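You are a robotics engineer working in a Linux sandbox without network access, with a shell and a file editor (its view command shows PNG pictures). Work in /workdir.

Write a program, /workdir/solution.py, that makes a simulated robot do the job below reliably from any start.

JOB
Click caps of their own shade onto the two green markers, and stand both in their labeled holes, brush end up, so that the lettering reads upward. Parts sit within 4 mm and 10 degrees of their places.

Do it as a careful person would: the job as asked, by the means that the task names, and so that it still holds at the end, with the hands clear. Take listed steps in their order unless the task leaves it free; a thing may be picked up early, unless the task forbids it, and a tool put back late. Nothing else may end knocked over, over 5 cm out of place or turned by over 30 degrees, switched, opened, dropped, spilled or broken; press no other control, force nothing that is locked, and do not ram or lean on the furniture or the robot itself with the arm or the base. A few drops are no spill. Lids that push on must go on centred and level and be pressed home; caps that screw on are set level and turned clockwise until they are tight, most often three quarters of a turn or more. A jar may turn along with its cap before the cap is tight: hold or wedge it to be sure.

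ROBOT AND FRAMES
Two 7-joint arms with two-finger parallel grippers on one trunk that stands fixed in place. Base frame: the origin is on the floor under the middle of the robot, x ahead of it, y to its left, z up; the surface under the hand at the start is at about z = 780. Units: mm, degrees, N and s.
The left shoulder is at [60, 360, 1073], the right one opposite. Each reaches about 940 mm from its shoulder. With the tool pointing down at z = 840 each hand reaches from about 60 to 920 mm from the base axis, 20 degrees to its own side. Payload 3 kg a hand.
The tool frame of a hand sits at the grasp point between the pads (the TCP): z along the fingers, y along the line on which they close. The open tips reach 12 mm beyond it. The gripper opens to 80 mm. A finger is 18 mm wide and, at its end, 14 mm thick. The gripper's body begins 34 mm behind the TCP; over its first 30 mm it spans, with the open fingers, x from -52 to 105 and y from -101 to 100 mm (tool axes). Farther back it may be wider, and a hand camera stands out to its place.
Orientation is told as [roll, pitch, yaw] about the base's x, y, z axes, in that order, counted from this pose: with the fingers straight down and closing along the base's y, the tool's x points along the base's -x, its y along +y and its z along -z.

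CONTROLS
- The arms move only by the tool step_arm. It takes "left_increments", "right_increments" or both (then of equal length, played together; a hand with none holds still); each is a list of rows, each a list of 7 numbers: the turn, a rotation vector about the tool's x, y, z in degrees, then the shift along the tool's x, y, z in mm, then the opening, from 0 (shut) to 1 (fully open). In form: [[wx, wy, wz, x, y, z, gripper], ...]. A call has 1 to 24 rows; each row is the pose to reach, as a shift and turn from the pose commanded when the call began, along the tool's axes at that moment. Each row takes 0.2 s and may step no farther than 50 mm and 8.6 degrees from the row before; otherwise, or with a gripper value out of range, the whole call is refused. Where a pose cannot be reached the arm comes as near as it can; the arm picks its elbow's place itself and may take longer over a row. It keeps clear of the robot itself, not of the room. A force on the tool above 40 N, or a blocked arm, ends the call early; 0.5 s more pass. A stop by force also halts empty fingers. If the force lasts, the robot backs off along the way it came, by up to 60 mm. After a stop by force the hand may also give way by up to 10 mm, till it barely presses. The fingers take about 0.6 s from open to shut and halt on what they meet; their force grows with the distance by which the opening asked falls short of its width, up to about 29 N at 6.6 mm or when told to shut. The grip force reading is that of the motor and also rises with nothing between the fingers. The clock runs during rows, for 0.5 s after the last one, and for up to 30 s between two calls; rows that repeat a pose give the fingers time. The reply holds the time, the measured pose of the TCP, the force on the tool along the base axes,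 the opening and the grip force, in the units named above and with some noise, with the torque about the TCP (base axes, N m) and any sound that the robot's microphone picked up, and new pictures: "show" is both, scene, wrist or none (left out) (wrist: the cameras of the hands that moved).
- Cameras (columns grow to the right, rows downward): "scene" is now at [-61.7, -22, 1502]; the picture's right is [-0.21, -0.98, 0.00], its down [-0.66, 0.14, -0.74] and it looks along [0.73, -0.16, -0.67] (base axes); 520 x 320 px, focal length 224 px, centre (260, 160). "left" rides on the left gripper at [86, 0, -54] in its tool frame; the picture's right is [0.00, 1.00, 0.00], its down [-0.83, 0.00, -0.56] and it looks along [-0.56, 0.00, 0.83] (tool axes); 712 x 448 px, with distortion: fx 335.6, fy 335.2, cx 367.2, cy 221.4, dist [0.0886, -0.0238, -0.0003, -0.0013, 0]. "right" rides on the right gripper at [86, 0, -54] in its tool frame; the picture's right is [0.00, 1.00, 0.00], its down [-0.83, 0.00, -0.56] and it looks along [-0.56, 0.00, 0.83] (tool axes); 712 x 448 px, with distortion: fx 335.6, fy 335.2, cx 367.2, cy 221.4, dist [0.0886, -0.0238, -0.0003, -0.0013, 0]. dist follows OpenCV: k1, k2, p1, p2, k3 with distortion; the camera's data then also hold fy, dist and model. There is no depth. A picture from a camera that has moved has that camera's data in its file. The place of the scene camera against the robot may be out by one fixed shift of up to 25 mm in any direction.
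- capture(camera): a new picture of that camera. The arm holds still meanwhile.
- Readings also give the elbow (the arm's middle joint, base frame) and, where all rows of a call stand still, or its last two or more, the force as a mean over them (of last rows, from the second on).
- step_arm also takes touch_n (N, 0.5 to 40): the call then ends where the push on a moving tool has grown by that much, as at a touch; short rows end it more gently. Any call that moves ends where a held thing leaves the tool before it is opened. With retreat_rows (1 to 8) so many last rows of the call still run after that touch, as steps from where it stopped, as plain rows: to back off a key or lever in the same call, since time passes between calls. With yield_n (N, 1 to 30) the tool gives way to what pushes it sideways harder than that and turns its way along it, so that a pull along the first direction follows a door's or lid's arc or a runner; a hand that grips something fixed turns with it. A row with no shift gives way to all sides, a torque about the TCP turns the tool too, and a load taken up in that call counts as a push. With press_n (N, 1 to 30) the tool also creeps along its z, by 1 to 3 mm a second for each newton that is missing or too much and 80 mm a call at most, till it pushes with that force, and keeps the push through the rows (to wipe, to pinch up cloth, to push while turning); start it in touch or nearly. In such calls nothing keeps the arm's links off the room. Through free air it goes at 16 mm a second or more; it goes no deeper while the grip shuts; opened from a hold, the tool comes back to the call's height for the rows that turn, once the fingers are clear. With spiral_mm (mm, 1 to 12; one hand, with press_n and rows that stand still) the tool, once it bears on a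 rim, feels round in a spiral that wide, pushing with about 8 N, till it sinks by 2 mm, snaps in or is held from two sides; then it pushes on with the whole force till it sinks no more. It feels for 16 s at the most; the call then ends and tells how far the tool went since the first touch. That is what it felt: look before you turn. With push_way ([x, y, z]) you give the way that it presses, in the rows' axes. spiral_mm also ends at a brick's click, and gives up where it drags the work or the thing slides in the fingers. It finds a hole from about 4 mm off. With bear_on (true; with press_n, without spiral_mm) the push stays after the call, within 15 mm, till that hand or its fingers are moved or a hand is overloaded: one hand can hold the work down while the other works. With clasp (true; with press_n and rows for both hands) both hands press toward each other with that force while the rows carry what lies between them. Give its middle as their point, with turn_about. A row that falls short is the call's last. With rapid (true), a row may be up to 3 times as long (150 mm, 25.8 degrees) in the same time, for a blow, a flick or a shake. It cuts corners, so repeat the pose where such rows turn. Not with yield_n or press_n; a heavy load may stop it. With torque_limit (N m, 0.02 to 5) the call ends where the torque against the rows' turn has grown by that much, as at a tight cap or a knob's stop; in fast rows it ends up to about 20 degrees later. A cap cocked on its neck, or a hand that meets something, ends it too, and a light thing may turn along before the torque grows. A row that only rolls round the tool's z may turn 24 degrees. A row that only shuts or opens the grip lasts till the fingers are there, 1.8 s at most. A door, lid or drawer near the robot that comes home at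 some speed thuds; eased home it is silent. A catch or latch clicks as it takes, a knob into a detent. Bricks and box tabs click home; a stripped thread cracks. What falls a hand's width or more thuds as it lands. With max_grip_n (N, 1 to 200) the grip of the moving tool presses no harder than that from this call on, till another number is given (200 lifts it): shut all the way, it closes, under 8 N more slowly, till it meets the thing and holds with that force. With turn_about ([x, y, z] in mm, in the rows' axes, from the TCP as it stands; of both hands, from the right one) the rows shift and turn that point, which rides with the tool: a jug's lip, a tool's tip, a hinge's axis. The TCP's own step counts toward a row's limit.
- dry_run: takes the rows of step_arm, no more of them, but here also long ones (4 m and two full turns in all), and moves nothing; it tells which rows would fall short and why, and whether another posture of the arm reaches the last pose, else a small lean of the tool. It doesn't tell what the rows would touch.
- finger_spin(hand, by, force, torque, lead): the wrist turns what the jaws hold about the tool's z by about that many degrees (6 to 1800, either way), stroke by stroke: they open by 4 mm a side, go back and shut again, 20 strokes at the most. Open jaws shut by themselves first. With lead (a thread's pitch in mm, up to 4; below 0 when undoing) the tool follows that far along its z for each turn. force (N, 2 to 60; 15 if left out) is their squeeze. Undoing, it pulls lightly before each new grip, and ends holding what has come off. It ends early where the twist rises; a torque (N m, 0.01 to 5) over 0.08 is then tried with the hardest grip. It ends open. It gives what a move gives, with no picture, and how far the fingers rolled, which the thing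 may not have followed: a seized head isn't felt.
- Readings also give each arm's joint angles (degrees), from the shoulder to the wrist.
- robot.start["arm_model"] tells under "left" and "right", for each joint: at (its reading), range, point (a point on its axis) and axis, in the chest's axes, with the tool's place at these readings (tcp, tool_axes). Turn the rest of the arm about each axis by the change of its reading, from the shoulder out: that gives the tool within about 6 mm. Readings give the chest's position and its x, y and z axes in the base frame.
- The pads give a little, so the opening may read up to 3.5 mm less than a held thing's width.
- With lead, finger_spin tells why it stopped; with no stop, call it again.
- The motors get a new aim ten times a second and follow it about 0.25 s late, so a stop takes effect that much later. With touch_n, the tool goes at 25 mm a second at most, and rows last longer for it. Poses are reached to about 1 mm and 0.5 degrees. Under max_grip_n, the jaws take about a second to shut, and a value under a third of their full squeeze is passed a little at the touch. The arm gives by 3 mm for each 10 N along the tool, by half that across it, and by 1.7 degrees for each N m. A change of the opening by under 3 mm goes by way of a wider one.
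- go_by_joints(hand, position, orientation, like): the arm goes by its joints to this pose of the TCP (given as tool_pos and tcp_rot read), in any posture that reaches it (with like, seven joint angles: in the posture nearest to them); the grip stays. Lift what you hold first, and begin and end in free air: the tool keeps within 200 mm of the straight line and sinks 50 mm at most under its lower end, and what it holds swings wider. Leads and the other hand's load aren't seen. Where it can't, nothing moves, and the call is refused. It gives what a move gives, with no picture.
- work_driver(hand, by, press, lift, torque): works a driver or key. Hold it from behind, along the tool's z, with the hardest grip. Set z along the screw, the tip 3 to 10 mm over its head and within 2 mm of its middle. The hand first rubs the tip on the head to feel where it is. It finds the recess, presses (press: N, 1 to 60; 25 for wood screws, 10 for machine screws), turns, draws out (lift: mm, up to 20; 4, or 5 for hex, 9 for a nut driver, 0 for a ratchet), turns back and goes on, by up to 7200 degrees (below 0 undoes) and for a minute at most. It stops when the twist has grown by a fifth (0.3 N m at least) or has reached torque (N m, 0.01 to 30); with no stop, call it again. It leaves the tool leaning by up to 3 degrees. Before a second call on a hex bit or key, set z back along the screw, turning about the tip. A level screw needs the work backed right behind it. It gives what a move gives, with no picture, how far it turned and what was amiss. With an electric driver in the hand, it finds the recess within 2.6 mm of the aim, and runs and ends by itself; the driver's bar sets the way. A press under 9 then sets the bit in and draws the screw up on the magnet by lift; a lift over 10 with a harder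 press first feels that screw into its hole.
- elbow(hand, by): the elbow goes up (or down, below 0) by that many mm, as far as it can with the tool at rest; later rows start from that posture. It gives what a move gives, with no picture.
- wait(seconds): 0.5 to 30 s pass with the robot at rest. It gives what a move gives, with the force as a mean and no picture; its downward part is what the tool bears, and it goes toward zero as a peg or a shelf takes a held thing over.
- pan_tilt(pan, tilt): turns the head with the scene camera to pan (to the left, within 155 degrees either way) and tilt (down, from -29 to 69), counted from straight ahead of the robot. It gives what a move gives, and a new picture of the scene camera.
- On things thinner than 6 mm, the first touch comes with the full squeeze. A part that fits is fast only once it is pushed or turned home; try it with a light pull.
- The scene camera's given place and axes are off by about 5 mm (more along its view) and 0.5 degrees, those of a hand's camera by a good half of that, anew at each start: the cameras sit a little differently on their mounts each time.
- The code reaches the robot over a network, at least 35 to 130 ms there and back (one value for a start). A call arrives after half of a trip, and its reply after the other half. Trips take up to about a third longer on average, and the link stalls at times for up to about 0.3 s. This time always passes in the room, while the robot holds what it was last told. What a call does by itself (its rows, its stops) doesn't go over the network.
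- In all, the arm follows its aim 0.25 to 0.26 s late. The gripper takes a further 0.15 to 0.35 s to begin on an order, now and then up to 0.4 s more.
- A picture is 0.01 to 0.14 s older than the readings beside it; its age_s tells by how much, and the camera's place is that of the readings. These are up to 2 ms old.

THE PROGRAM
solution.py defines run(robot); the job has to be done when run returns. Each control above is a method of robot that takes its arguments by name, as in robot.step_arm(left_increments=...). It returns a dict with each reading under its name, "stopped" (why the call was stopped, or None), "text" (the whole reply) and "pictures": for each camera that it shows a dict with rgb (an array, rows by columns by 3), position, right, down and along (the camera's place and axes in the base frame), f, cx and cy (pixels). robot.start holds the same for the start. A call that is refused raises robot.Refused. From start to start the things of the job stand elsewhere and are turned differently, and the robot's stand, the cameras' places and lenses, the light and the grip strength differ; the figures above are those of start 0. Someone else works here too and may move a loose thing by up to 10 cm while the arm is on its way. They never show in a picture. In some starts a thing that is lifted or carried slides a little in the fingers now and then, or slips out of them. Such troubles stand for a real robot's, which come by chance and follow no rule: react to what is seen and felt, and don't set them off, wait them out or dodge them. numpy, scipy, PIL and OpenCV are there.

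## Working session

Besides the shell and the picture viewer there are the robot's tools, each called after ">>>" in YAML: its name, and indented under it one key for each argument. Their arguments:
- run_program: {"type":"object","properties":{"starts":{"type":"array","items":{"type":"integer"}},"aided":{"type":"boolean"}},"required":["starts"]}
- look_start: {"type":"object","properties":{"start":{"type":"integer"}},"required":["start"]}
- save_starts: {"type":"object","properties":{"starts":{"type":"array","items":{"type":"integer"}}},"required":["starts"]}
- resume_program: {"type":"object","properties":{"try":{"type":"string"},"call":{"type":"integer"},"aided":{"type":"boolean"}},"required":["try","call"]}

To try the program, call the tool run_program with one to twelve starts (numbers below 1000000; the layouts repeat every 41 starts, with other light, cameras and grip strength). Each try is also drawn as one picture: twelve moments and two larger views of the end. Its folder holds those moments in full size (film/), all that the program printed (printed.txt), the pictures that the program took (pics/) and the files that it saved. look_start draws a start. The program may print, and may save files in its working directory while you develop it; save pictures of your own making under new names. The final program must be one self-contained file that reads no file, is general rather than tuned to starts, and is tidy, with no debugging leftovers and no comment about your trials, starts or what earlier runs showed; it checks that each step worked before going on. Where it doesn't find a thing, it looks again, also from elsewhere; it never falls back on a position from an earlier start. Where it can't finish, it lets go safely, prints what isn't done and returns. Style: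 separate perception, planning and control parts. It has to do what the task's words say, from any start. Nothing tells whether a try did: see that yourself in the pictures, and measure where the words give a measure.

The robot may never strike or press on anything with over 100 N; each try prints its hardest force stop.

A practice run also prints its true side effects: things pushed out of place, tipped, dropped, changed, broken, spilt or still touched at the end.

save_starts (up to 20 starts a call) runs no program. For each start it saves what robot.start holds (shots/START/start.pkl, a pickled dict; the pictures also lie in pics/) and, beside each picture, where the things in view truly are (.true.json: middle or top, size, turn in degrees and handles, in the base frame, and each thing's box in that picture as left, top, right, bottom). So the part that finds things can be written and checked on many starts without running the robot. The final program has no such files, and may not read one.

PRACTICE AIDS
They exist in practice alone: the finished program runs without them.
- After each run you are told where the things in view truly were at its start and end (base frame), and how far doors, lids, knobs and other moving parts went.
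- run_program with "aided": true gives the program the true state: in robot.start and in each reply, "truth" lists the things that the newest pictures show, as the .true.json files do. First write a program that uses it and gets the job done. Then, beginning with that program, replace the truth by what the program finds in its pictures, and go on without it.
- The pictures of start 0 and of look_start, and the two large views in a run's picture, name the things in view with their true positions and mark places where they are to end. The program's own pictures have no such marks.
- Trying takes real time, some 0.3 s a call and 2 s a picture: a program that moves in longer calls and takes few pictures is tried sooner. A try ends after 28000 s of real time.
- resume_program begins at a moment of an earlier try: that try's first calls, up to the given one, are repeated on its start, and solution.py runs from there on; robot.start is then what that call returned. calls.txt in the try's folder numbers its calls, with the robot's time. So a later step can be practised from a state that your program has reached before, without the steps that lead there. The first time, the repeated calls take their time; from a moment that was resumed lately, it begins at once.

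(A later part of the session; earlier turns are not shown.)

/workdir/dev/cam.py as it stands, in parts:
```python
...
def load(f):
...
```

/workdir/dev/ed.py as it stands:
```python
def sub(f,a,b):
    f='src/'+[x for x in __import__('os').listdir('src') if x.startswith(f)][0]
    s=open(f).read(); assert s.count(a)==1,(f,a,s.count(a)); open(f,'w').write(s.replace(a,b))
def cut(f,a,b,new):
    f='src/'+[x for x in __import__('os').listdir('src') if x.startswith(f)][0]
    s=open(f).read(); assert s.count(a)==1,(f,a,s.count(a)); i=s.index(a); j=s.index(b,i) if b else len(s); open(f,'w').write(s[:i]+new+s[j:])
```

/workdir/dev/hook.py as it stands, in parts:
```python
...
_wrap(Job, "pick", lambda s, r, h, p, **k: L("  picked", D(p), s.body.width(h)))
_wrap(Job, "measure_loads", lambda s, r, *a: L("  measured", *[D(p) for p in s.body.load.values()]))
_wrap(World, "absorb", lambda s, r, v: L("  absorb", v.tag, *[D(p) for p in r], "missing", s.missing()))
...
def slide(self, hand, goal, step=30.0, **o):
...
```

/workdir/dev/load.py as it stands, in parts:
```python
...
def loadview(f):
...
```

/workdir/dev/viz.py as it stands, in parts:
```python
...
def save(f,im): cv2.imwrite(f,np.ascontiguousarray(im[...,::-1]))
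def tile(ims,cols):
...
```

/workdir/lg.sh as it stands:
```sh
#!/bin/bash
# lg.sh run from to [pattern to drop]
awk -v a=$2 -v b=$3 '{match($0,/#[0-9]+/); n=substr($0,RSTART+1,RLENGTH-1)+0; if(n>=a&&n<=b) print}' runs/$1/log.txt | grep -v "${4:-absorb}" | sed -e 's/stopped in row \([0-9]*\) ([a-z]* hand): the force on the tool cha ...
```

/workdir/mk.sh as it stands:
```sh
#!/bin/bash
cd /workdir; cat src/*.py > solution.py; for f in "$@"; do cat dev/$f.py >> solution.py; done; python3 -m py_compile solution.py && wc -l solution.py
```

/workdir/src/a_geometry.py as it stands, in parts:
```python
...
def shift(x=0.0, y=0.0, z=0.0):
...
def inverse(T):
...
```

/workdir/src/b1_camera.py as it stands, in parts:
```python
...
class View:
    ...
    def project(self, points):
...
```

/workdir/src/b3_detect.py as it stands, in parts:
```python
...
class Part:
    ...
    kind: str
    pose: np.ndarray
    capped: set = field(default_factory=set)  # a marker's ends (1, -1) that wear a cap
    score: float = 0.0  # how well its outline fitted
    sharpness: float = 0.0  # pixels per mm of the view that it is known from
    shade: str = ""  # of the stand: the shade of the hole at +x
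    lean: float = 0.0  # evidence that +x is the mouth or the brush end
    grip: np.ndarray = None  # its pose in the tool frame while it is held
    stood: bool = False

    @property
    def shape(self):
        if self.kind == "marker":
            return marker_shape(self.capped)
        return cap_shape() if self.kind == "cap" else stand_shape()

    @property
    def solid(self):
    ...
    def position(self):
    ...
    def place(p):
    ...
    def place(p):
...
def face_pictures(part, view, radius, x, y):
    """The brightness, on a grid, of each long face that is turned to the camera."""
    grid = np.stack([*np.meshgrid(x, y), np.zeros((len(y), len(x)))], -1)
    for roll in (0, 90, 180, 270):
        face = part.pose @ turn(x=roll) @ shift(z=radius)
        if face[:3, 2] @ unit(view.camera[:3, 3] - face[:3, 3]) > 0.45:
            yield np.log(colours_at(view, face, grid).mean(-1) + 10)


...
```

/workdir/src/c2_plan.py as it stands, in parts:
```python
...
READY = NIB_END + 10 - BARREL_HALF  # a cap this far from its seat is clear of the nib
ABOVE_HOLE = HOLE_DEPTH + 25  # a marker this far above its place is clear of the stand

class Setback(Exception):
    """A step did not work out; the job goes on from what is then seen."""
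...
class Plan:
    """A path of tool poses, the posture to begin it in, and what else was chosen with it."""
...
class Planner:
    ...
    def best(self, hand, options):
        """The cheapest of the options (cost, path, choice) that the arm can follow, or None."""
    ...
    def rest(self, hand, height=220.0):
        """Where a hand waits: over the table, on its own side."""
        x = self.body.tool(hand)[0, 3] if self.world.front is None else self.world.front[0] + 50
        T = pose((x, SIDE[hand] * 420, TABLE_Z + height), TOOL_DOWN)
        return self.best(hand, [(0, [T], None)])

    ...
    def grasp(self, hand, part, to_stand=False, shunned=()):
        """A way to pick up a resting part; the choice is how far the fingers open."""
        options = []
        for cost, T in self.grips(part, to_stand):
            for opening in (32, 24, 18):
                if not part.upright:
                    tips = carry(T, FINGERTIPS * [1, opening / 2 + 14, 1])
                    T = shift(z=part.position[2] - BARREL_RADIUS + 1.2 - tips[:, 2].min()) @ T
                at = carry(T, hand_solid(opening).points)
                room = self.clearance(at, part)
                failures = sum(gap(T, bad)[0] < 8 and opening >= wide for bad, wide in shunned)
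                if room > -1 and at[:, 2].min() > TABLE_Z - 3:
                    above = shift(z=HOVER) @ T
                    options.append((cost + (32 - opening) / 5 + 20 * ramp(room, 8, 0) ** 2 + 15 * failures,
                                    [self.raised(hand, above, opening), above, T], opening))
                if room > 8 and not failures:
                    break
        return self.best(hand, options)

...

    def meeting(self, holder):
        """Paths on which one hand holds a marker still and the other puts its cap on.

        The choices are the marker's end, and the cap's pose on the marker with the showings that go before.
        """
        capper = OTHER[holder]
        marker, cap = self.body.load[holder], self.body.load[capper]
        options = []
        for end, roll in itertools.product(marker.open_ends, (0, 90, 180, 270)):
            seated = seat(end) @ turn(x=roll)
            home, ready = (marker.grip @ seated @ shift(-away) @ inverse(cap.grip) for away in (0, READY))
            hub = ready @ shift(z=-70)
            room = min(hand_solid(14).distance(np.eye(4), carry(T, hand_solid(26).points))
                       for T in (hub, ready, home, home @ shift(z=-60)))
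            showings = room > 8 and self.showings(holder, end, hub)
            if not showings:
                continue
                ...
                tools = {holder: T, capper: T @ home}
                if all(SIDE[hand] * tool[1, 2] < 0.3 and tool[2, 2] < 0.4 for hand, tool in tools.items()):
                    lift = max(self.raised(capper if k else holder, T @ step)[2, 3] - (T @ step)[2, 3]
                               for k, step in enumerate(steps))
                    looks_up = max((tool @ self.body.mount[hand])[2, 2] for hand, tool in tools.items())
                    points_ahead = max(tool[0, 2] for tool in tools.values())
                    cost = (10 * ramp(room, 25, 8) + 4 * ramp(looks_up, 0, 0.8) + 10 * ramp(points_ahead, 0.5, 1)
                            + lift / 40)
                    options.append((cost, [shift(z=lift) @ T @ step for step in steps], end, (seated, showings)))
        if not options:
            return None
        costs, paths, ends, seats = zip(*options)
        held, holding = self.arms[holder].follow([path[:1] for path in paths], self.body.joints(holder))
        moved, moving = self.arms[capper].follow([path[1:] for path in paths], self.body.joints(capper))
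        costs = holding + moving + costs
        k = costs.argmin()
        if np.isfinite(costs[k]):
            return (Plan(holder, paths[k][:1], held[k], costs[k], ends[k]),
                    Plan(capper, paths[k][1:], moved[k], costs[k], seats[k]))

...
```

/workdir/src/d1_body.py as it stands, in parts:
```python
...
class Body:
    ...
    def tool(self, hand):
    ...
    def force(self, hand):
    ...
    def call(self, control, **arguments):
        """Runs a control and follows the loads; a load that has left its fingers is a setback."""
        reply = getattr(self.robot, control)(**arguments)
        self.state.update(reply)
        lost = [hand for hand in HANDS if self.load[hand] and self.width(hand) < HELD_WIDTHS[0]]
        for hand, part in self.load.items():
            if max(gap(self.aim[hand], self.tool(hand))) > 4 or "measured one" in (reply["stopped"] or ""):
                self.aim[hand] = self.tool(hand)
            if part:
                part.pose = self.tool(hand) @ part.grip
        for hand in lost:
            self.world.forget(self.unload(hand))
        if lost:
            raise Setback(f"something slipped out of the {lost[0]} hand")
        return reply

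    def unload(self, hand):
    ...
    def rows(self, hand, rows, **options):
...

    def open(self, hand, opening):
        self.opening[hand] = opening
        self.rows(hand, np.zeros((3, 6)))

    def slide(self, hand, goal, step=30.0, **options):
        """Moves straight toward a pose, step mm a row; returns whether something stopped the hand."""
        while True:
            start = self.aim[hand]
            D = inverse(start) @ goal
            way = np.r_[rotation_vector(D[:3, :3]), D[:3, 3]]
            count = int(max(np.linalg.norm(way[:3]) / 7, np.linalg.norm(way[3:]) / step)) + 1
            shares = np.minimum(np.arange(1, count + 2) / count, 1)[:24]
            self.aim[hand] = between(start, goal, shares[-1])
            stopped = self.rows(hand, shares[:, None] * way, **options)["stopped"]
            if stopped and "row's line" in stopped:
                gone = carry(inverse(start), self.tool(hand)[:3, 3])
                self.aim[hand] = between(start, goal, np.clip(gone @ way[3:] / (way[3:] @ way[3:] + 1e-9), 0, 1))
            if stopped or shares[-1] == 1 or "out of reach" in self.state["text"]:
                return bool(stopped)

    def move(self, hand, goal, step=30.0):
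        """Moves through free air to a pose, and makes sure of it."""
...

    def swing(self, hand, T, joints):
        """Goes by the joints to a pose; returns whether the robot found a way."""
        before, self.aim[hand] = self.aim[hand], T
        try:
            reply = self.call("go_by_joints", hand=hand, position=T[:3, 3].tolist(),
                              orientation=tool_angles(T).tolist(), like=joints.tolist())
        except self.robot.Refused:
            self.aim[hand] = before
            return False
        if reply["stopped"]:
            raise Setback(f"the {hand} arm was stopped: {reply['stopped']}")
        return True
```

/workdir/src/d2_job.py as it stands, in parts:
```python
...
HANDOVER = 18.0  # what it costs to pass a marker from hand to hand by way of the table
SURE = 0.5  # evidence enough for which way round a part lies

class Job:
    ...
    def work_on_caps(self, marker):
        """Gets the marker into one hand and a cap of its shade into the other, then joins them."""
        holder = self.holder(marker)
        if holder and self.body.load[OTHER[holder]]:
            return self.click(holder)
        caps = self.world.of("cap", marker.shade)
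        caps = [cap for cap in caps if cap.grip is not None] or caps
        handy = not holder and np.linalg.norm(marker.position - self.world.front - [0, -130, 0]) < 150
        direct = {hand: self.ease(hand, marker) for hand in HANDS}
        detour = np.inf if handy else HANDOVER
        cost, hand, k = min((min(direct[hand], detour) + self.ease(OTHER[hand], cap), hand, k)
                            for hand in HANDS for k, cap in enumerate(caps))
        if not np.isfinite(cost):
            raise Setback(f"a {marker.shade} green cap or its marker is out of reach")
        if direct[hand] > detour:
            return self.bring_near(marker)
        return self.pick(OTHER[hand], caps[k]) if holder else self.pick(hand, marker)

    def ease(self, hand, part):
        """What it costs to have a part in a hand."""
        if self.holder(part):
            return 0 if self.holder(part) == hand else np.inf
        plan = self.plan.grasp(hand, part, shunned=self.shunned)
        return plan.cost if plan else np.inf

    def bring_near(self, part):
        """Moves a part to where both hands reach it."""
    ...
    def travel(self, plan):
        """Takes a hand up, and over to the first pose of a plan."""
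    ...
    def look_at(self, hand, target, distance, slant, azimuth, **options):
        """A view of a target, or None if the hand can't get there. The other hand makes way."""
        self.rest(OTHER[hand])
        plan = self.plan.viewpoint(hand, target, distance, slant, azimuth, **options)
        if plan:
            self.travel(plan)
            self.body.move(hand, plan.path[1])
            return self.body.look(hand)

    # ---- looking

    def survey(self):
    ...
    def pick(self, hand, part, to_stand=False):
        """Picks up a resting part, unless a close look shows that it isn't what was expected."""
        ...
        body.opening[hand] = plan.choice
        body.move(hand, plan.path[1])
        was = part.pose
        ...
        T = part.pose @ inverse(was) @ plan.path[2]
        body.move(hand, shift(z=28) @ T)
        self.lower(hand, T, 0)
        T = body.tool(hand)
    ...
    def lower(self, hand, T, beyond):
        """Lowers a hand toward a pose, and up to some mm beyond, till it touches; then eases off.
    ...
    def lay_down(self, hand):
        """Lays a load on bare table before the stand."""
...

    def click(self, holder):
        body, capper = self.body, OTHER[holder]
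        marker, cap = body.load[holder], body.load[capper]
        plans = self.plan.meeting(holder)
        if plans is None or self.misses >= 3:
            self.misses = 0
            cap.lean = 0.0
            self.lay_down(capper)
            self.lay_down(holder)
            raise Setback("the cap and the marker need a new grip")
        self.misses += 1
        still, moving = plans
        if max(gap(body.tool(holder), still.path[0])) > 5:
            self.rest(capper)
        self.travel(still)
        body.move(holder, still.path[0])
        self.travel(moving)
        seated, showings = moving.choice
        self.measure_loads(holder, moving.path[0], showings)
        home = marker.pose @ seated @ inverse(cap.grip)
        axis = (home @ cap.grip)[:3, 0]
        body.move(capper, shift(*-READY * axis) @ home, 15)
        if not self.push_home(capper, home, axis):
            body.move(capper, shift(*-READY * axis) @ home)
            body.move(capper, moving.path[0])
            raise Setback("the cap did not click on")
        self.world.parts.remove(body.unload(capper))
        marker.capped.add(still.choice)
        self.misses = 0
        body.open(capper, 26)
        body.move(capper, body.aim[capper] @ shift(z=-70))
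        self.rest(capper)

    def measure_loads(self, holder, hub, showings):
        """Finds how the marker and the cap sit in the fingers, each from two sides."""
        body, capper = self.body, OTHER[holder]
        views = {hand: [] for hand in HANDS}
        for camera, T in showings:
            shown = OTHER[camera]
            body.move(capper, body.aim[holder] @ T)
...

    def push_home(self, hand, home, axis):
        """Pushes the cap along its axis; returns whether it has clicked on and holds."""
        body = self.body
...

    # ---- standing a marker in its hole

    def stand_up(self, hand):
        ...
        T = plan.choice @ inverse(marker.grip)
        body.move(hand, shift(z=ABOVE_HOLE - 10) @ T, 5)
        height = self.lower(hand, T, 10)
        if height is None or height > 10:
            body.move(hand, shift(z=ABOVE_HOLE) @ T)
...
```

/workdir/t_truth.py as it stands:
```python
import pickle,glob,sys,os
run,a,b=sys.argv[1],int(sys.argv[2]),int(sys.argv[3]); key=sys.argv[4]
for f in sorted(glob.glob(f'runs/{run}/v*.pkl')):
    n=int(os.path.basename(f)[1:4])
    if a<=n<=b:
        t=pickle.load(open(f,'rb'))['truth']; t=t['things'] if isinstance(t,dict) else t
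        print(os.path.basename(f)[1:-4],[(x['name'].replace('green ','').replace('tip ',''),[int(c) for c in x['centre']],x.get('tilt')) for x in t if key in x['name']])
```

```bash
cd /workdir && cp -r src old/src_20 && python3 - <<'E'
exec(open('dev/ed.py').read())
# aim tracking
sub('d1','''            if max(gap(self.aim[hand], self.tool(hand))) > 4 or "measured one" in (reply["stopped"] or ""):''',
'''            if max(gap(self.aim[hand], self.tool(hand))) > 8 or "measured one" in (reply["stopped"] or ""):''')
sub('d1','''    def swing(self''','''    def place(self, hand, goal):
        """Moves through free air to a pose, as exactly as the arm can."""
        self.move(hand, goal, 12)
        for _ in range(2):
            self.pause(hand)
            if gap(self.tool(hand), goal)[0] < 1.3:
                return
            self.aim[hand] = self.tool(hand)
            self.move(hand, goal, 2)

    def swing(self''')
sub('d1','''    def open(self, hand, opening):
        self.opening[hand] = opening
        self.rows(hand, np.zeros((3, 6)))
''','''    def pause(self, hand):
        self.rows(hand, np.zeros((3, 6)))

    def open(self, hand, opening):
        self.opening[hand] = opening
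        self.pause(hand)
''')
sub('d1','np.arange(1, count + 2) / count','np.arange(1, count + 3) / count')
# pairing
sub('b3','''    stood: bool = False
''','''    misfits: set = field(default_factory=set)  # a marker's ends that a cap would not stay on
    stood: bool = False
''')
sub('c2','''    def meeting(self, holder):
        """Paths on which one hand holds a marker still and the other puts its cap on.

        The choices are the marker's end, and the cap's pose on the marker with the showings that go before.
        """''','''    def meeting(self, holder, end):
        """Paths on which one hand holds a marker still and the other puts its cap on one end.

        The second's choice is the cap's pose on the marker, with the showings that go before.
        """''')
sub('c2','for end, roll in itertools.product(marker.open_ends, (0, 90, 180, 270)):','for roll in (0, 90, 180, 270):')
sub('c2','for step in steps], end, (seated, showings)))','for step in steps], (seated, showings)))')
sub('c2','costs, paths, ends, seats = zip(*options)','costs, paths, seats = zip(*options)')
sub('c2','Plan(holder, paths[k][:1], held[k], costs[k], ends[k])','Plan(holder, paths[k][:1], held[k], costs[k])')
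sub('c2','''        return self.best(hand, [(0, [T], None)])''','''        return self.best(hand, [(0, [T], None)])''')
sub('c2','''ABOVE_HOLE = ''','''WITHDRAWN = 62.0  # and this far, it is quite free of the marker
ABOVE_HOLE = ''')
cut('d2','    def click(self, holder):','    def measure_loads','''    def click(self, holder):
        body, capper = self.body, OTHER[holder]
        marker, cap = body.load[holder], body.load[capper]
        end = min(marker.open_ends, key=lambda end: end in cap.misfits)
        plans = self.plan.meeting(holder, end)
        if plans is None or self.misses >= 3:
            self.misses = 0
            cap.lean = 0.0
            self.lay_down(capper)
            self.lay_down(holder)
            raise Setback("the cap and the marker need a new grip")
        self.misses += 1
        still, moving = plans
        if max(gap(body.tool(holder), still.path[0])) > 5:
            self.rest(capper)
        self.travel(still)
        body.move(holder, still.path[0])
        self.travel(moving)
        seated, showings = moving.choice
        self.measure_loads(holder, moving.path[0], showings)
        home = marker.pose @ seated @ inverse(cap.grip)
        axis = (home @ cap.grip)[:3, 0]
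        body.place(capper, shift(*-READY * axis) @ home)
        self.push(capper, home, axis)
        hold = self.pull(capper, axis)
        if hold < LATCHED:
            if hold < -LATCHED:
                cap.misfits.add(end)
            body.move(capper, shift(*-WITHDRAWN * axis) @ home, 4)
            body.move(capper, moving.path[0])
            raise Setback("the cap does not stay on this end")
        self.world.parts.remove(body.unload(capper))
        marker.capped.add(end)
        self.misses = 0
        body.open(capper, 26)
        body.move(capper, body.aim[capper] @ shift(z=-70))
        self.rest(capper)

''')
cut('d2','    def push_home(self','    # ---- standing a marker','''    def push(self, hand, home, axis):
        """Pushes a cap gently along its axis till it clicks or goes no farther."""
        body = self.body
        for depth, step, limit in ((-5, 2, 6), (2, 0.5, 9), (10, 0.5, 9)):
            if body.slide(hand, shift(*depth * axis) @ home, step, touch_n=limit) or "snap" in body.state["text"]:
                return

    def pull(self, hand, axis):
        """Tries a cap with a light pull; returns the force that holds it on, below 0 if it is pushed off."""
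        body, start = self.body, self.body.aim[hand]
        for distance in range(1, 11):
            body.slide(hand, shift(*-distance * axis) @ start)
            hold = (body.force(hand) - body.force(OTHER[hand])) @ axis / 2
            if hold >= LATCHED:
                body.slide(hand, shift(*axis) @ body.aim[hand])
                break
        return hold

''')
sub('d2','''SURE = 0.5''','''LATCHED = 2.5  # a cap that bears this pull has clicked home
SURE = 0.5''')
cut('d2','''        caps = self.world.of("cap", marker.shade)''','''        handy = not''','''        caps = self.world.of("cap", marker.shade)
        caps = [cap for cap in caps if cap.grip is not None] or caps
''')
cut('d2','''        cost, hand, k = min(''','''    def ease(self''','''        options = []
        for hand, capper in OTHER.items():
            cap = max(caps, key=lambda cap: SIDE[capper] * cap.position[1])
            options.append((min(direct[hand], detour) + self.ease(capper, cap), hand, cap))
        cost, hand, cap = min(options)
        if not np.isfinite(cost):
            raise Setback(f"a {marker.shade} green cap or its marker is out of reach")
        if direct[hand] > detour:
            return self.bring_near(marker)
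        return self.pick(OTHER[hand], cap) if holder else self.pick(hand, marker)

''')
sub('d2','''        body.move(hand, shift(z=28) @ T)
        self.lower''','''        body.place(hand, shift(z=28) @ T)
        self.lower''')
sub('d2','''        self.travel(plan)
        body.move(hand, plan.path[1])
        watching''','''        self.travel(plan)
        if body.slide(hand, plan.path[1], 5, touch_n=3):
            body.move(hand, plan.path[0])
            self.lay_down(hand)
            raise Setback("the marker has slid in the fingers")
        watching''')
sub('d2','''        body.move(hand, shift(z=ABOVE_HOLE - 10) @ T, 5)
        height = self.lower(hand, T, 10)
        if height is None or height > 10:''','''        body.place(hand, shift(z=ABOVE_HOLE - 10) @ T)
        height = self.lower(hand, T, 20)
        if height is None or height > HOLE_DEPTH / 2:''')
E
sed -i 's/_wrap(Job, "measure_loads"/_wrap(Job, "pull", lambda s, r, *a: L("  pull", round(r, 1)))\n_wrap(Job, "measure_loads"/' dev/hook.py; ./mk.sh hook
```

```text
1793 solution.py
```

>>> run_program:
  starts: [1,3,4]
  aided: true

```text
start 1: the program ran to its end; ended at 542 s after 271 calls; force stops 0; side effects: none; picture: runs/021_start1/film.png
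truly, at the start (base frame, mm): light green marker middle [586.0, -204.0, 790.0], turned 166.0 degrees; dark green marker middle [663.0, 141.0, 786.0], turned -123.0 degrees; light green brush tip cap middle [640.0, 70.0, 787.0], turned 54.0 degrees; light green fine tip cap middle [749.0, 174.0, 787.0], turned 57.0 degrees; dark green brush tip cap middle [536.0, 152.0, 797.0], turned -87.0 degrees; wooden marker stand middle [560.0, 262.0, 803.0], turned -90.0 degrees; spray button middle [580.0, 525.0, 892.0], slid to -0.0 (shut 0.0, open 6.0); stamp scrubber middle [575.0, 390.0, 786.0], turned -88.0 degrees; grid paper pad middle [592.0, -114.0, 782.0], turned -83.0 degrees; square punch lever middle [804.0, -350.0, 833.0], turned to -0.0 degrees (shut 0.0, open 20.0); turtle card strip middle [582.0, -82.0, 784.0]; white card panel middle [598.0, -345.0, 780.0]; dark green fine tip cap middle [598.0, 182.0, 787.0], turned 57.0 degrees; stamp cleaner spray middle [580.0, 525.0, 830.0], turned -90.0 degrees; turtle stamp case lid middle [839.0, -129.0, 794.0], turned to -0.0 degrees (shut 0.0, open 178.0); square punch middle [805.0, -350.0, 803.0], turned -90.0 degrees
truly, at the end (base frame, mm): light green marker middle [561.0, 243.0, 884.0], turned -180.0 degrees; dark green marker middle [560.0, 281.0, 884.0], turned 180.0 degrees; light green brush tip cap middle [561.0, 243.0, 931.0], turned 0.0 degrees; dark green brush tip cap middle [560.0, 281.0, 931.0], turned -90.0 degrees; stamp cleaner spray middle [580.0, 525.0, 830.0], turned -90.0 degrees; stamp scrubber middle [575.0, 390.0, 786.0], turned -88.0 degrees; green card strip middle [590.0, -460.0, 780.0]; dark green fine tip cap middle [560.0, 281.0, 807.0], turned 0.0 degrees; white card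 panel middle [598.0, -345.0, 780.0]; wooden marker stand middle [560.0, 262.0, 803.0], turned -90.0 degrees; star stamp middle [695.0, 455.0, 789.0], turned -70.0 degrees; flower stamp middle [700.0, 375.0, 789.0], turned -100.0 degrees; dotted embossing plate middle [575.0, -625.0, 783.0], turned -88.0 degrees; thanks stamp middle [695.0, 285.0, 789.0], turned -82.0 degrees; gift box lid middle [575.0, 690.0, 816.0], turned -84.0 degrees; gift box middle [575.0, 690.0, 800.0], turned -84.0 degrees
truly, parts that move: spray button slides from 0 (shut) to 6 (open) mm: -0 at the start, -0 to -0 on the way, -0 at the end; square punch lever turns from 0 (shut) to 20 (open) degrees: -0 at the start, -0 to -0 on the way, -0 at the end; turtle stamp case lid turns from 0 (shut) to 178 (open) degrees: -0 at the start, -0 to -0 on the way, -0 at the end; square punch ram slides from 0 (shut) to 8 (open) mm: -0 at the start, -0 to -0 on the way, -0 at the end

start 3: the program ran to its end; ended at 612 s after 302 calls; force stops 0; side effects: none; picture: runs/021_start3/film.png
truly, at the start (base frame, mm): light green marker middle [518.0, -229.0, 790.0], turned 140.0 degrees; dark green marker middle [668.0, 89.0, 786.0], turned -124.0 degrees; light green brush tip cap middle [690.0, -9.0, 787.0], turned 28.0 degrees; light green fine tip cap middle [739.0, 128.0, 787.0], turned 39.0 degrees; dark green brush tip cap middle [541.0, 103.0, 797.0], turned -88.0 degrees; wooden marker stand middle [560.0, 212.0, 803.0], turned -90.0 degrees; spray button middle [580.0, 475.0, 892.0], slid to -0.0 (shut 0.0, open 6.0); stamp scrubber middle [575.0, 340.0, 786.0], turned -88.0 degrees; thanks stamp middle [695.0, 235.0, 789.0], turned -82.0 degrees; dark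 green fine tip cap middle [604.0, 132.0, 787.0], turned 56.0 degrees; flower stamp middle [700.0, 325.0, 789.0], turned -100.0 degrees; grid paper pad middle [564.0, -152.0, 782.0], turned -110.0 degrees; turtle card strip middle [570.0, -119.0, 784.0]; stamp cleaner spray middle [580.0, 475.0, 830.0], turned -90.0 degrees; star stamp middle [695.0, 405.0, 789.0], turned -70.0 degrees; black ink pad lid middle [815.0, 205.0, 794.0], turned -86.0 degrees
truly, at the end (base frame, mm): light green marker middle [560.0, 192.0, 884.0], turned 179.0 degrees; dark green marker middle [560.0, 233.0, 884.0], turned -180.0 degrees; light green brush tip cap middle [560.0, 192.0, 931.0], turned -1.0 degrees; dark green brush tip cap middle [560.0, 233.0, 931.0], turned 0.0 degrees; stamp cleaner spray middle [580.0, 475.0, 830.0], turned -90.0 degrees; stamp scrubber middle [575.0, 340.0, 786.0], turned -88.0 degrees; white card panel middle [598.0, -395.0, 780.0]; green card strip middle [590.0, -510.0, 780.0]; dark green fine tip cap middle [560.0, 233.0, 807.0], turned 0.0 degrees; wooden marker stand middle [560.0, 212.0, 803.0], turned -90.0 degrees; gift box lid middle [575.0, 640.0, 816.0], turned -84.0 degrees; star stamp middle [695.0, 405.0, 789.0], turned -70.0 degrees; gift box middle [575.0, 640.0, 800.0], turned -84.0 degrees; flower stamp middle [700.0, 325.0, 789.0], turned -100.0 degrees; dotted embossing plate middle [575.0, -675.0, 783.0], turned -88.0 degrees; grid paper pad middle [564.0, -152.0, 782.0], turned -110.0 degrees
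truly, parts that move: spray button slides from 0 (shut) to 6 (open) mm: -0 at the start, -0 to -0 on the way, -0 at the end; turtle stamp case lid turns from 0 (shut) to 178 (open) degrees: -0 at the start, -0 to -0 on the way, -0 at the end; square punch lever turns from 0 (shut) to 20 (open) degrees: -0 at the start, -0 to -0 on the way, -0 at the end; square punch ram slides from 0 (shut) to 8 (open) mm: -0 at the start, -0 to -0 on the way, -0 at the end; stamp press lid turns from 0 (shut) to 178 (open) degrees: -0 at the start, -0 to -0 on the way, -0 at the end

start 4: the program ran to its end; ended at 585 s after 294 calls; force stops 0; side effects: none; picture: runs/021_start4/film.png
truly, at the start (base frame, mm): light green marker middle [486.0, -300.0, 790.0], turned 152.0 degrees; dark green marker middle [624.0, 31.0, 786.0], turned -124.0 degrees; light green brush tip cap middle [605.0, -47.0, 787.0], turned 40.0 degrees; light green fine tip cap middle [661.0, 89.0, 787.0], turned 58.0 degrees; dark green brush tip cap middle [497.0, 44.0, 797.0], turned -88.0 degrees; thanks stamp middle [645.0, 185.0, 789.0], turned -82.0 degrees; flower stamp middle [650.0, 275.0, 789.0], turned -100.0 degrees; black ink pad lid middle [765.0, 155.0, 794.0], turned -86.0 degrees; wooden marker stand middle [510.0, 162.0, 803.0], turned -90.0 degrees; gold ink pad lid middle [770.0, 275.0, 794.0], turned -93.0 degrees; spray button middle [530.0, 425.0, 892.0], slid to -0.0 (shut 0.0, open 6.0); black ink pad middle [765.0, 155.0, 787.0], turned -86.0 degrees; grid paper pad middle [514.0, -214.0, 782.0], turned -97.0 degrees; star stamp middle [645.0, 355.0, 789.0], turned -70.0 degrees; gold ink pad middle [770.0, 275.0, 787.0], turned -93.0 degrees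; turtle card strip middle [512.0, -181.0, 784.0]
truly, at the end (base frame, mm): light green marker middle [510.0, 143.0, 884.0], turned -180.0 degrees; dark green marker middle [510.0, 183.0, 884.0], turned 176.0 degrees; light green brush tip cap middle [510.0, 143.0, 931.0], turned 0.0 degrees; dark green brush tip cap middle [510.0, 183.0, 931.0], turned -94.0 degrees; spray button middle [530.0, 425.0, 892.0], slid to -0.0 (shut 0.0, open 6.0); stamp cleaner spray middle [530.0, 425.0, 830.0], turned -90.0 degrees; white card panel middle [548.0, -445.0, 780.0]; gift box lid middle [525.0, 590.0, 816.0], turned -84.0 degrees; stamp scrubber middle [525.0, 290.0, 786.0], turned -88.0 degrees; green card strip middle [540.0, -560.0, 780.0]; gift box middle [525.0, 590.0, 800.0], turned -84.0 degrees; grid paper pad middle [514.0, -214.0, 782.0], turned -97.0 degrees; star stamp middle [645.0, 355.0, 789.0], turned -70.0 degrees; dark green fine tip cap middle [510.0, 183.0, 807.0], turned -4.0 degrees; turtle card strip middle [512.0, -181.0, 784.0]; wooden marker stand middle [510.0, 162.0, 803.0], turned -90.0 degrees
truly, parts that move: spray button slides from 0 (shut) to 6 (open) mm: -0 at the start, -0 to -0 on the way, -0 at the end; square punch lever turns from 0 (shut) to 20 (open) degrees: -0 at the start, -0 to -0 on the way, -0 at the end; stamp press lid turns from 0 (shut) to 178 (open) degrees: -0 at the start, -0 to -0 on the way, -0 at the end; turtle stamp case lid turns from 0 (shut) to 178 (open) degrees: -0 at the start, -0 to -0 on the way, -0 at the end; square punch ram slides from 0 (shut) to 8 (open) mm: -0 at the start, -0 to -0 on the way, -0 at the end; embossing machine crank turns from 0 (shut) to 360 (open) degrees: -0 at the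 start, -0 to -0 on the way, -0 at the end
```

View /workdir/runs/021_start1/film.png

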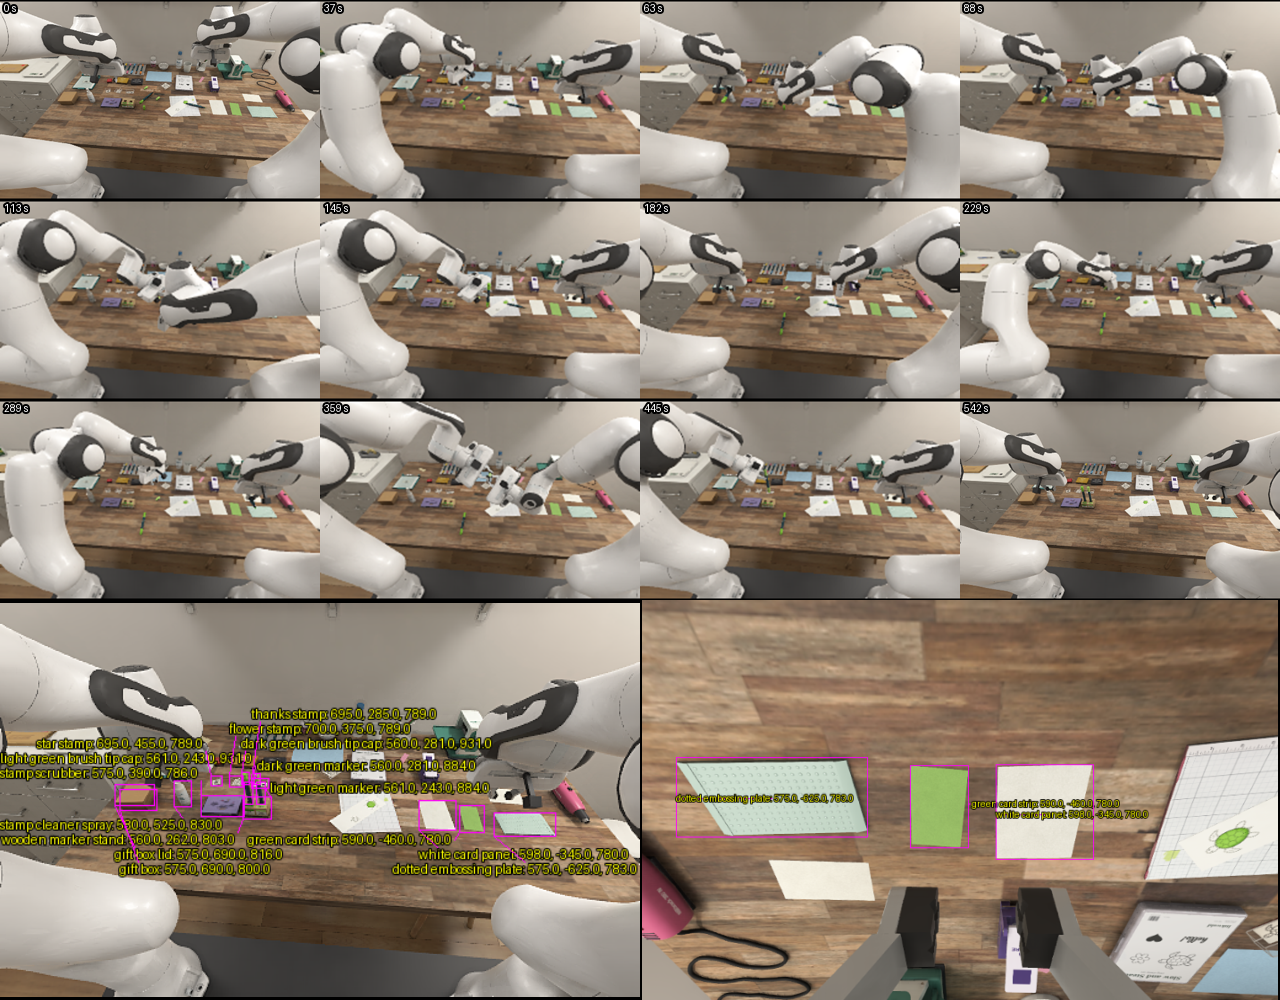

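```bash
cd /workdir; for s in 1 3 4; do echo == $s; grep -h "SETBACK\|pull\|END\|fit_held\|posture\|refused" runs/021_start$s/log.txt | sed -e 's/fit_held <[^>]*grip\([^>]*\)> -> <\([a-z]* [a-z]*\)[^>]* \(s[-0-9.]*\) l[^>]*grip/fit_held \2 \1 -> \3 /' -e 's/  */ /g' | cut -c1-200; done; ./lg.sh 021_start1 215 280
```

```text
== 1
[121s #55] fit_held dark marker [17.5 0. 6.6] a-179.8 b0.0 -> s0.81 [17.2 -0.1 7.4] a-179.5 b-0.1>
[121s #55] fit_held dark cap [1.1 0. 8.6] a90.3 b0.0 -> s0.99 [0.9 0.1 8. ] a90.4 b-0.0>
[140s #64] pull 2.7
[264s #129] fit_held light cap [-0.4 0. 6.2] a0.0 b0.0 -> s1.00 [-0.1 -0.3 6.7] a-0.1 b0.2>
[264s #129] fit_held light marker [-0.2 0. 9.4] a-0.1 b0.0 -> s0.55 [ 7.9 -0.3 6.8] a1.1 b0.3>
[275s #134] pull 3.3
[348s #173] fit_held light cap [0.3 0. 7.5] a0.1 b0.0 -> s0.99 [0.8 0. 7.5] a0.3 b0.4>
[348s #173] fit_held light marker [ 7.9 -0.3 6.8] a1.1 b0.3 -> s0.77 [ 0.7 -0.2 6.1] a0.9 b0.5>
[370s #183] pull 3.2
[451s #223] fit_held light marker [26.3 0. 25.6] a-150.0 b0.0 -> s0.85 [26.9 0.4 26.4] a-149.7 b0.3>
[519s #259] fit_held dark marker [25.3 0. 26.4] a-150.0 b0.0 -> s0.83 [25.5 0.5 26.4] a-149.8 b0.4>
[542s #271] END real 577 cpu 67 undone []
== 3
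[160s #66] fit_held dark marker [17.5 0. 6.5] a180.0 b0.0 -> s0.67 [18. -0.7 6.9] a179.6 b-0.2>
[160s #66] fit_held dark cap [0.8 0. 9.8] a89.9 b0.0 -> s0.96 [0.9 0. 9.2] a90.0 b0.0>
[180s #76] pull 3.0
[306s #142] fit_held light cap [0.8 0. 6.6] a0.2 b0.0 -> s1.00 [0.5 0.1 7.1] a-0.1 b-0.4>
[306s #142] fit_held light marker [0.2 0. 9.5] a-0.1 b0.0 -> s0.55 [-0.4 -0.1 6.3] a0.8 b0.2>
[323s #150] pull 2.7
[379s #177] refused go_by_joints it found no way there; nothing moved
[383s #180] refused go_by_joints it found no way there; nothing moved
[387s #183] refused go_by_joints it found no way there; nothing moved
[408s #199] fit_held light cap [0.2 0. 6.6] a-0.1 b0.0 -> s0.95 [0.6 0.5 6.5] a0.4 b-0.1>
[408s #199] fit_held light marker [-0.4 -0.1 6.3] a0.8 b0.2 -> s0.69 [ 1. -0.2 6.3] a-0.5 b0.2>
[426s #207] pull 3.0
[516s #252] fit_held light marker [28.8 0. 22.4] a-157.1 b0.0 -> s0.81 [28.9 0.8 23.6] a-156.9 b0.5>
[590s #291] fit_held dark marker [25.4 0. 25.7] a-150.1 b0.0 -> s0.74 [24.9 0.6 27.1] a-149.8 b-0.0>
[612s #302] END real 695 cpu 92 undone []
== 4
[149s #65] fit_held dark marker [17.5 0. 6.6] a-179.8 b0.0 -> s0.80 [17.7 0.5 6.7] a-179.8 b-0.1>
[149s #65] fit_held dark cap [0.4 0. 9.5] a90.3 b0.0 -> s0.96 [ 1.7 -0. 8.8] a90.6 b-0.0>
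[169s #76] pull 2.8
[288s #139] fit_held light cap [-0.5 0. 6.5] a-0.2 b0.0 -> s0.97 [-0.5 0. 6.3] a-0.5 b-0.6>
[288s #139] fit_held light marker [-0.4 0. 9.6] a0.0 b0.0 -> s0.68 [-0. 0.3 5.9] a0.2 b0.7>
[306s #148] pull 3.3
[379s #187] fit_held light cap [0.2 0. 7. ] a0.0 b0.0 -> s0.97 [0.8 0.4 6.8] a0.6 b-0.0>
[379s #187] fit_held light marker [-0. 0.3 5.9] a0.2 b0.7 -> s0.74 [ 1. -0.7 6.3] a0.3 b0.6>
[397s #196] pull 4.0
[476s #235] fit_held light marker [25.1 0. 26.3] a-149.9 b0.0 -> s0.78 [24.4 0.4 27.6] a-149.8 b0.1>
[562s #281] fit_held dark marker [26.6 0. 25.6] a-150.0 b0.0 -> s0.75 [25.6 0.6 26.9] a-149.9 b-0.3>
[585s #294] END real 638 cpu 85 undone []
[435s #215] step_arm left [420.3, 1.7, 796.5] F [-1.2, 0.1, 0.4] w 32.1
[435s #215] slide left err [ 0.5 -0.7 -0.6] [-0. 0. 0.] other [ 470.3 -420.1 1000.1] [ 0.8 -0.2 -0.3]
[438s #217] picked <light marker [385.7 1.8 861.8] h0 c[-1, 1] s0.93 l2.54 grip[26.3 0. 25.6] a-150.0 b0.0> 12.2
[438s #217] stand_up left
[448s #221] step_arm left [560.4, 251.0, 965.3] F [0.2, -0.1, -0.6] w 12.2
[448s #221] slide left err [ 0.2 0.2 -0.2] [ 0.1 -0.2 -0.1] other [ 470.3 -420.1 1000.1] [ 0.4 0.3 -0.1]
[451s #223] fit_held light marker [26.3 0. 25.6] a-150.0 b0.0 -> s0.85 [26.9 0.4 26.4] a-149.7 b0.3>
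[459s #226] step_arm left [559.8, 250.5, 907.6] F [0.1, 0.1, 0.3] w 12.1
[459s #226] slide left err [ 0.2 -0.6 0.1] [-0.2 0.2 0.1] other [ 470.8 161.8 1013.1] [ 0.6 0.4 -0.1]
[461s #227] step_arm left [560.1, 251.8, 904.9] F [0.6, -0.4, 0.8] w 12.1 TOUCH []
[461s #227] slide left err [ 0.5 0.7 23.4] [-0.2 0.2 0.1] other [ 470.8 161.8 1013.1] [-0.5 0.6 -0.3]
[473s #234] inspect_stand left
[475s #236] pick left <dark marker [420.2 142. 786.8] h0 c[-1, 1] s0.95 l1.28>
[483s #240] inspected <dark marker [419.6 142.6 787.5] h0 c[-1, 1] s0.93 l3.07>
[498s #248] step_arm left [455.0, 142.1, 803.9] F [0.4, -0.6, -0.2] w 32.2
[498s #248] slide left err [ 0.3 -0.1 0.8] [ 0.1 0. -0.1] other [ 470.3 -420. 999.7] [-0.2 0.6 0.7]
[501s #249] step_arm left [454.7, 142.3, 797.7] F [0.7, 0.3, -0.2] w 32.2
[501s #249] slide left err [0. 0.1 0.6] [ 0.1 0. -0.1] other [ 470.3 -419.9 999.7] [-0.4 -0.2 0.7]
[504s #251] picked <dark marker [419. 142.4 862.9] h0 c[-1, 1] s0.93 l3.07 grip[25.3 0. 26.4] a-150.0 b0.0> 12.3
[504s #251] stand_up left
[516s #257] step_arm left [560.6, 292.1, 965.3] F [0.5, -1.2, -0.1] w 12.3
[516s #257] slide left err [ 0.7 -0.3 0.3] [-0. 0.2 0.1] other [ 470.3 -419.9 999.7] [ 0.1 -0.1 -0.3]
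[519s #259] fit_held dark marker [25.3 0. 26.4] a-150.0 b0.0 -> s0.83 [25.5 0.5 26.4] a-149.8 b0.4>
[527s #262] step_arm left [559.4, 292.2, 905.8] F [-0.2, 0.7, -0.3] w 12.3
[527s #262] slide left err [ 0.2 -0.1 -0.5] [-0.1 0.1 -0.1] other [472.7 179.7 999.6] [-0.1 -0.4 -0.1]
[528s #263] step_arm left [559.6, 292.4, 904.5] F [-0.7, -0.2, 1.3] w 12.3 TOUCH []
[528s #263] slide left err [ 0.4 0.1 24.2] [-0.1 0.1 -0.1] other [472.7 179.7 999.6] [ 0.3 -0.2 -0.2]
[542s #271] finish
[542s #271] END real 577 cpu 67 undone []
```

```bash
cd /workdir && ls runs/021_start1/*stand_up*.pkl runs/021_start3/*stand_up*.pkl | xargs -n1 basename | tr '\n' ' '; cat > t_x.py <<'E'
exec(open('dev/load.py').read())
ims=[]
for run in ('021_start1','021_start3','021_start4'):
    f=sorted(glob.glob(f'runs/{run}/*stand_up*.pkl'))[-1]; v,d=loadview(f)
    s=[p for p in d['P'] if p.kind=='stand'][0]; u=v.project(s.position+[0,0,45]).astype(int)
    im=np.pad(np.clip(v.rgb,0,255).astype(np.uint8),((200,200),(200,200),(0,0)))[u[1]+200-125:u[1]+200+125,u[0]+200-80:u[0]+200+80]
    ims.append(cv2.resize(im,None,fx=2.7,fy=2.7,interpolation=cv2.INTER_CUBIC))
save('v/r.png',tile(ims,3))
E
OMP_NUM_THREADS=1 python3 t_x.py; python3 -c "
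import json
t=json.load(open('start0/pics/000_scene.true.json')) if __import__('os').path.exists('start0/pics/000_scene.true.json') else json.load(open('shots/0/pics/000_scene.true.json'))
print({k:v for k,v in t.items() if k!='things'}); print([x for x in t['things'] if 'marker' in x['name']])"; ls start0/pics
```

```text
v223_right_stand_up.pkl v231_right_stand_up.pkl v259_right_stand_up.pkl v267_right_stand_up.pkl v252_right_stand_up.pkl v260_right_stand_up.pkl v291_right_stand_up.pkl v299_right_stand_up.pkl {'time_s': 0.0}
[{'name': 'light green marker', 'centre': [706.0, -343.0, 790.0], 'size': [13.0, 13.0, 118.0], 'yaw': 162.0, 'tilt': 90, 'foot_top_z': [783.0, 797.0], 'box': [283, 153, 307, 157]}, {'name': 'dark green marker', 'centre': [803.0, -15.0, 786.0], 'size': [13.0, 13.0, 118.0], 'yaw': -123.0, 'tilt': 90, 'foot_top_z': [780.0, 793.0], 'box': [218, 145, 230, 160]}, {'name': 'wooden marker stand', 'centre': [710.0, 112.0, 803.0], 'size': [80.0, 52.0, 46.0], 'yaw': -90.0, 'tilt': 0, 'foot_top_z': [780.0, 826.0], 'box': [188, 157, 208, 175]}]
000_left.json
000_left.png
000_right.json
000_right.png
000_scene.json
000_scene.png
```

View /workdir/v/r.png

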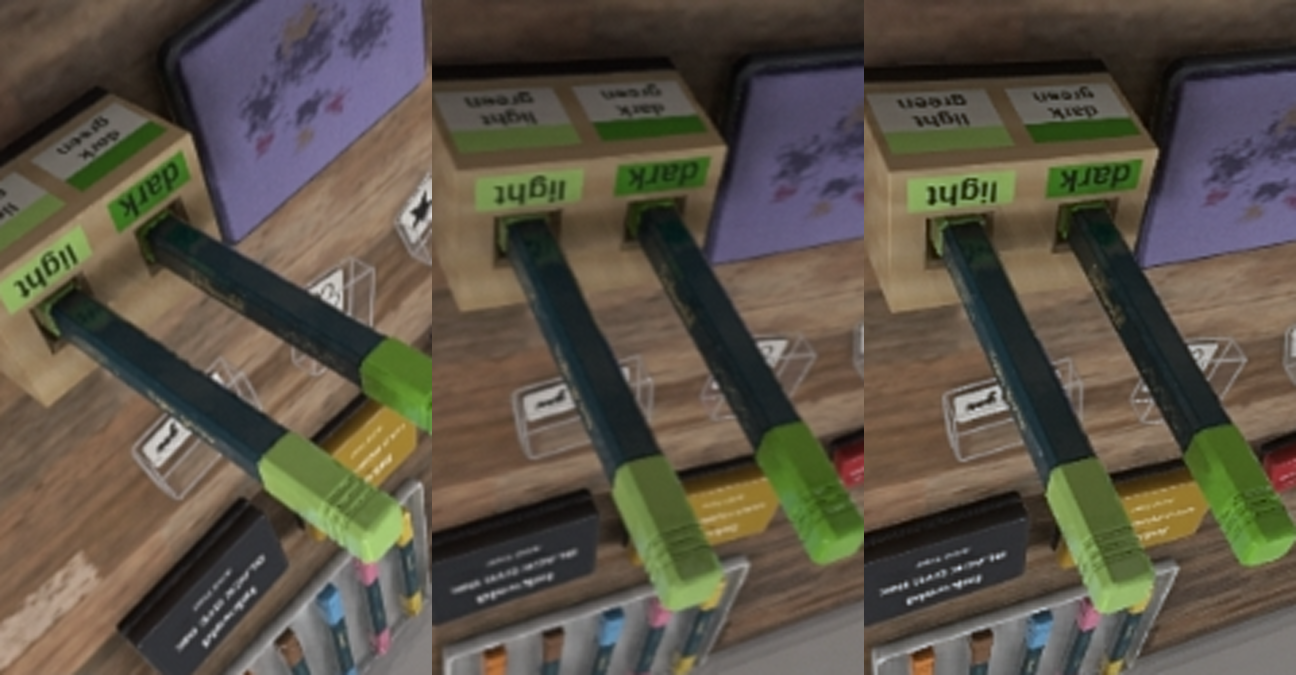

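View /workdir/start0/pics/000_left.png

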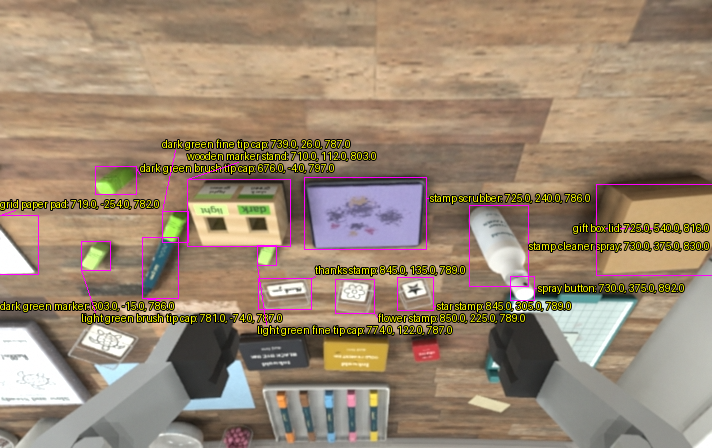

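```bash
cd /workdir && ls runs/021_start1/film; OMP_NUM_THREADS=1 python3 t_truth.py 021_start1 100 175 "light green"; ./lg.sh 021_start1 125 136
```

```text
00_0s.png
01_37s.png
02_63s.png
03_88s.png
04_113s.png
05_145s.png
06_182s.png
07_229s.png
08_289s.png
09_359s.png
10_445s.png
11_542s.png
104_left_pick [('light marker', [455, -420, 993], 90), ('light brush cap', [640, 70, 787], 90), ('light fine cap', [749, 174, 787], 90)]
119_left_measure_loads [('light marker', [450, -2, 1075], 0), ('light brush cap', [640, 70, 787], 90), ('light fine cap', [389, 1, 1026], 180)]
122_left_measure_loads [('light marker', [450, -2, 1075], 0), ('light brush cap', [640, 70, 787], 90), ('light fine cap', [514, 0, 1027], 180)]
125_right_measure_loads [('light marker', [450, -2, 1075], 0), ('light fine cap', [384, 30, 1121], 180)]
128_right_measure_loads [('light marker', [450, -2, 1075], 0), ('light fine cap', [511, 30, 1122], 180)]
141_left_inspect [('light marker', [455, -420, 993], 90), ('light brush cap', [640, 70, 787], 90), ('light fine cap', [532, -420, 993], 90)]
146_left_pick [('light marker', [455, -420, 993], 90), ('light brush cap', [640, 70, 787], 90), ('light fine cap', [532, -420, 993], 90)]
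163_left_measure_loads [('light marker', [489, 0, 1083], 46), ('light brush cap', [497, -19, 1164], 45), ('light fine cap', [544, 1, 1029], 134)]
166_left_measure_loads [('light marker', [489, 0, 1083], 46), ('light brush cap', [420, 45, 1088], 45), ('light fine cap', [544, 1, 1029], 134)]
169_right_measure_loads [('light marker', [489, 0, 1083], 46), ('light brush cap', [427, 59, 1086], 45), ('light fine cap', [544, 1, 1029], 134)]
172_right_measure_loads [('light marker', [489, 0, 1083], 46), ('light brush cap', [517, -18, 1137], 45), ('light fine cap', [544, 1, 1029], 134)]
[264s #129] fit_held light cap [-0.4 0. 6.2] a0.0 b0.0 -> s1.00 [-0.1 -0.3 6.7] a-0.1 b0.2>
[264s #129] fit_held light marker [-0.2 0. 9.4] a-0.1 b0.0 -> s0.55 [ 7.9 -0.3 6.8] a1.1 b0.3>
[264s #129] measured <light cap [449.8 69.8 962.1] h147 up1.00 c[] s1.00 l0.75 grip[-0.1 -0.3 6.7] a-0.1 b0.2> <light marker [ 450. -2.6 1067.9] h69 up1.00 c[] s0.70 l0.97 grip[ 7.9 -0.3 6.8] a1.1 b0.3>
[272s #132] step_arm left [449.2, 2.7, 999.1] F [0.6, -0.1, -0.3] w 12.9 TOUCH ['heard: snap']
[272s #132] slide left err [ 0.1 0. -2.3] [ 0.1 -0.2 -0.1] other [ 449.8 -9.4 1061.1] [-1.6 0.3 -0.4]
[275s #134] pull 3.3
```

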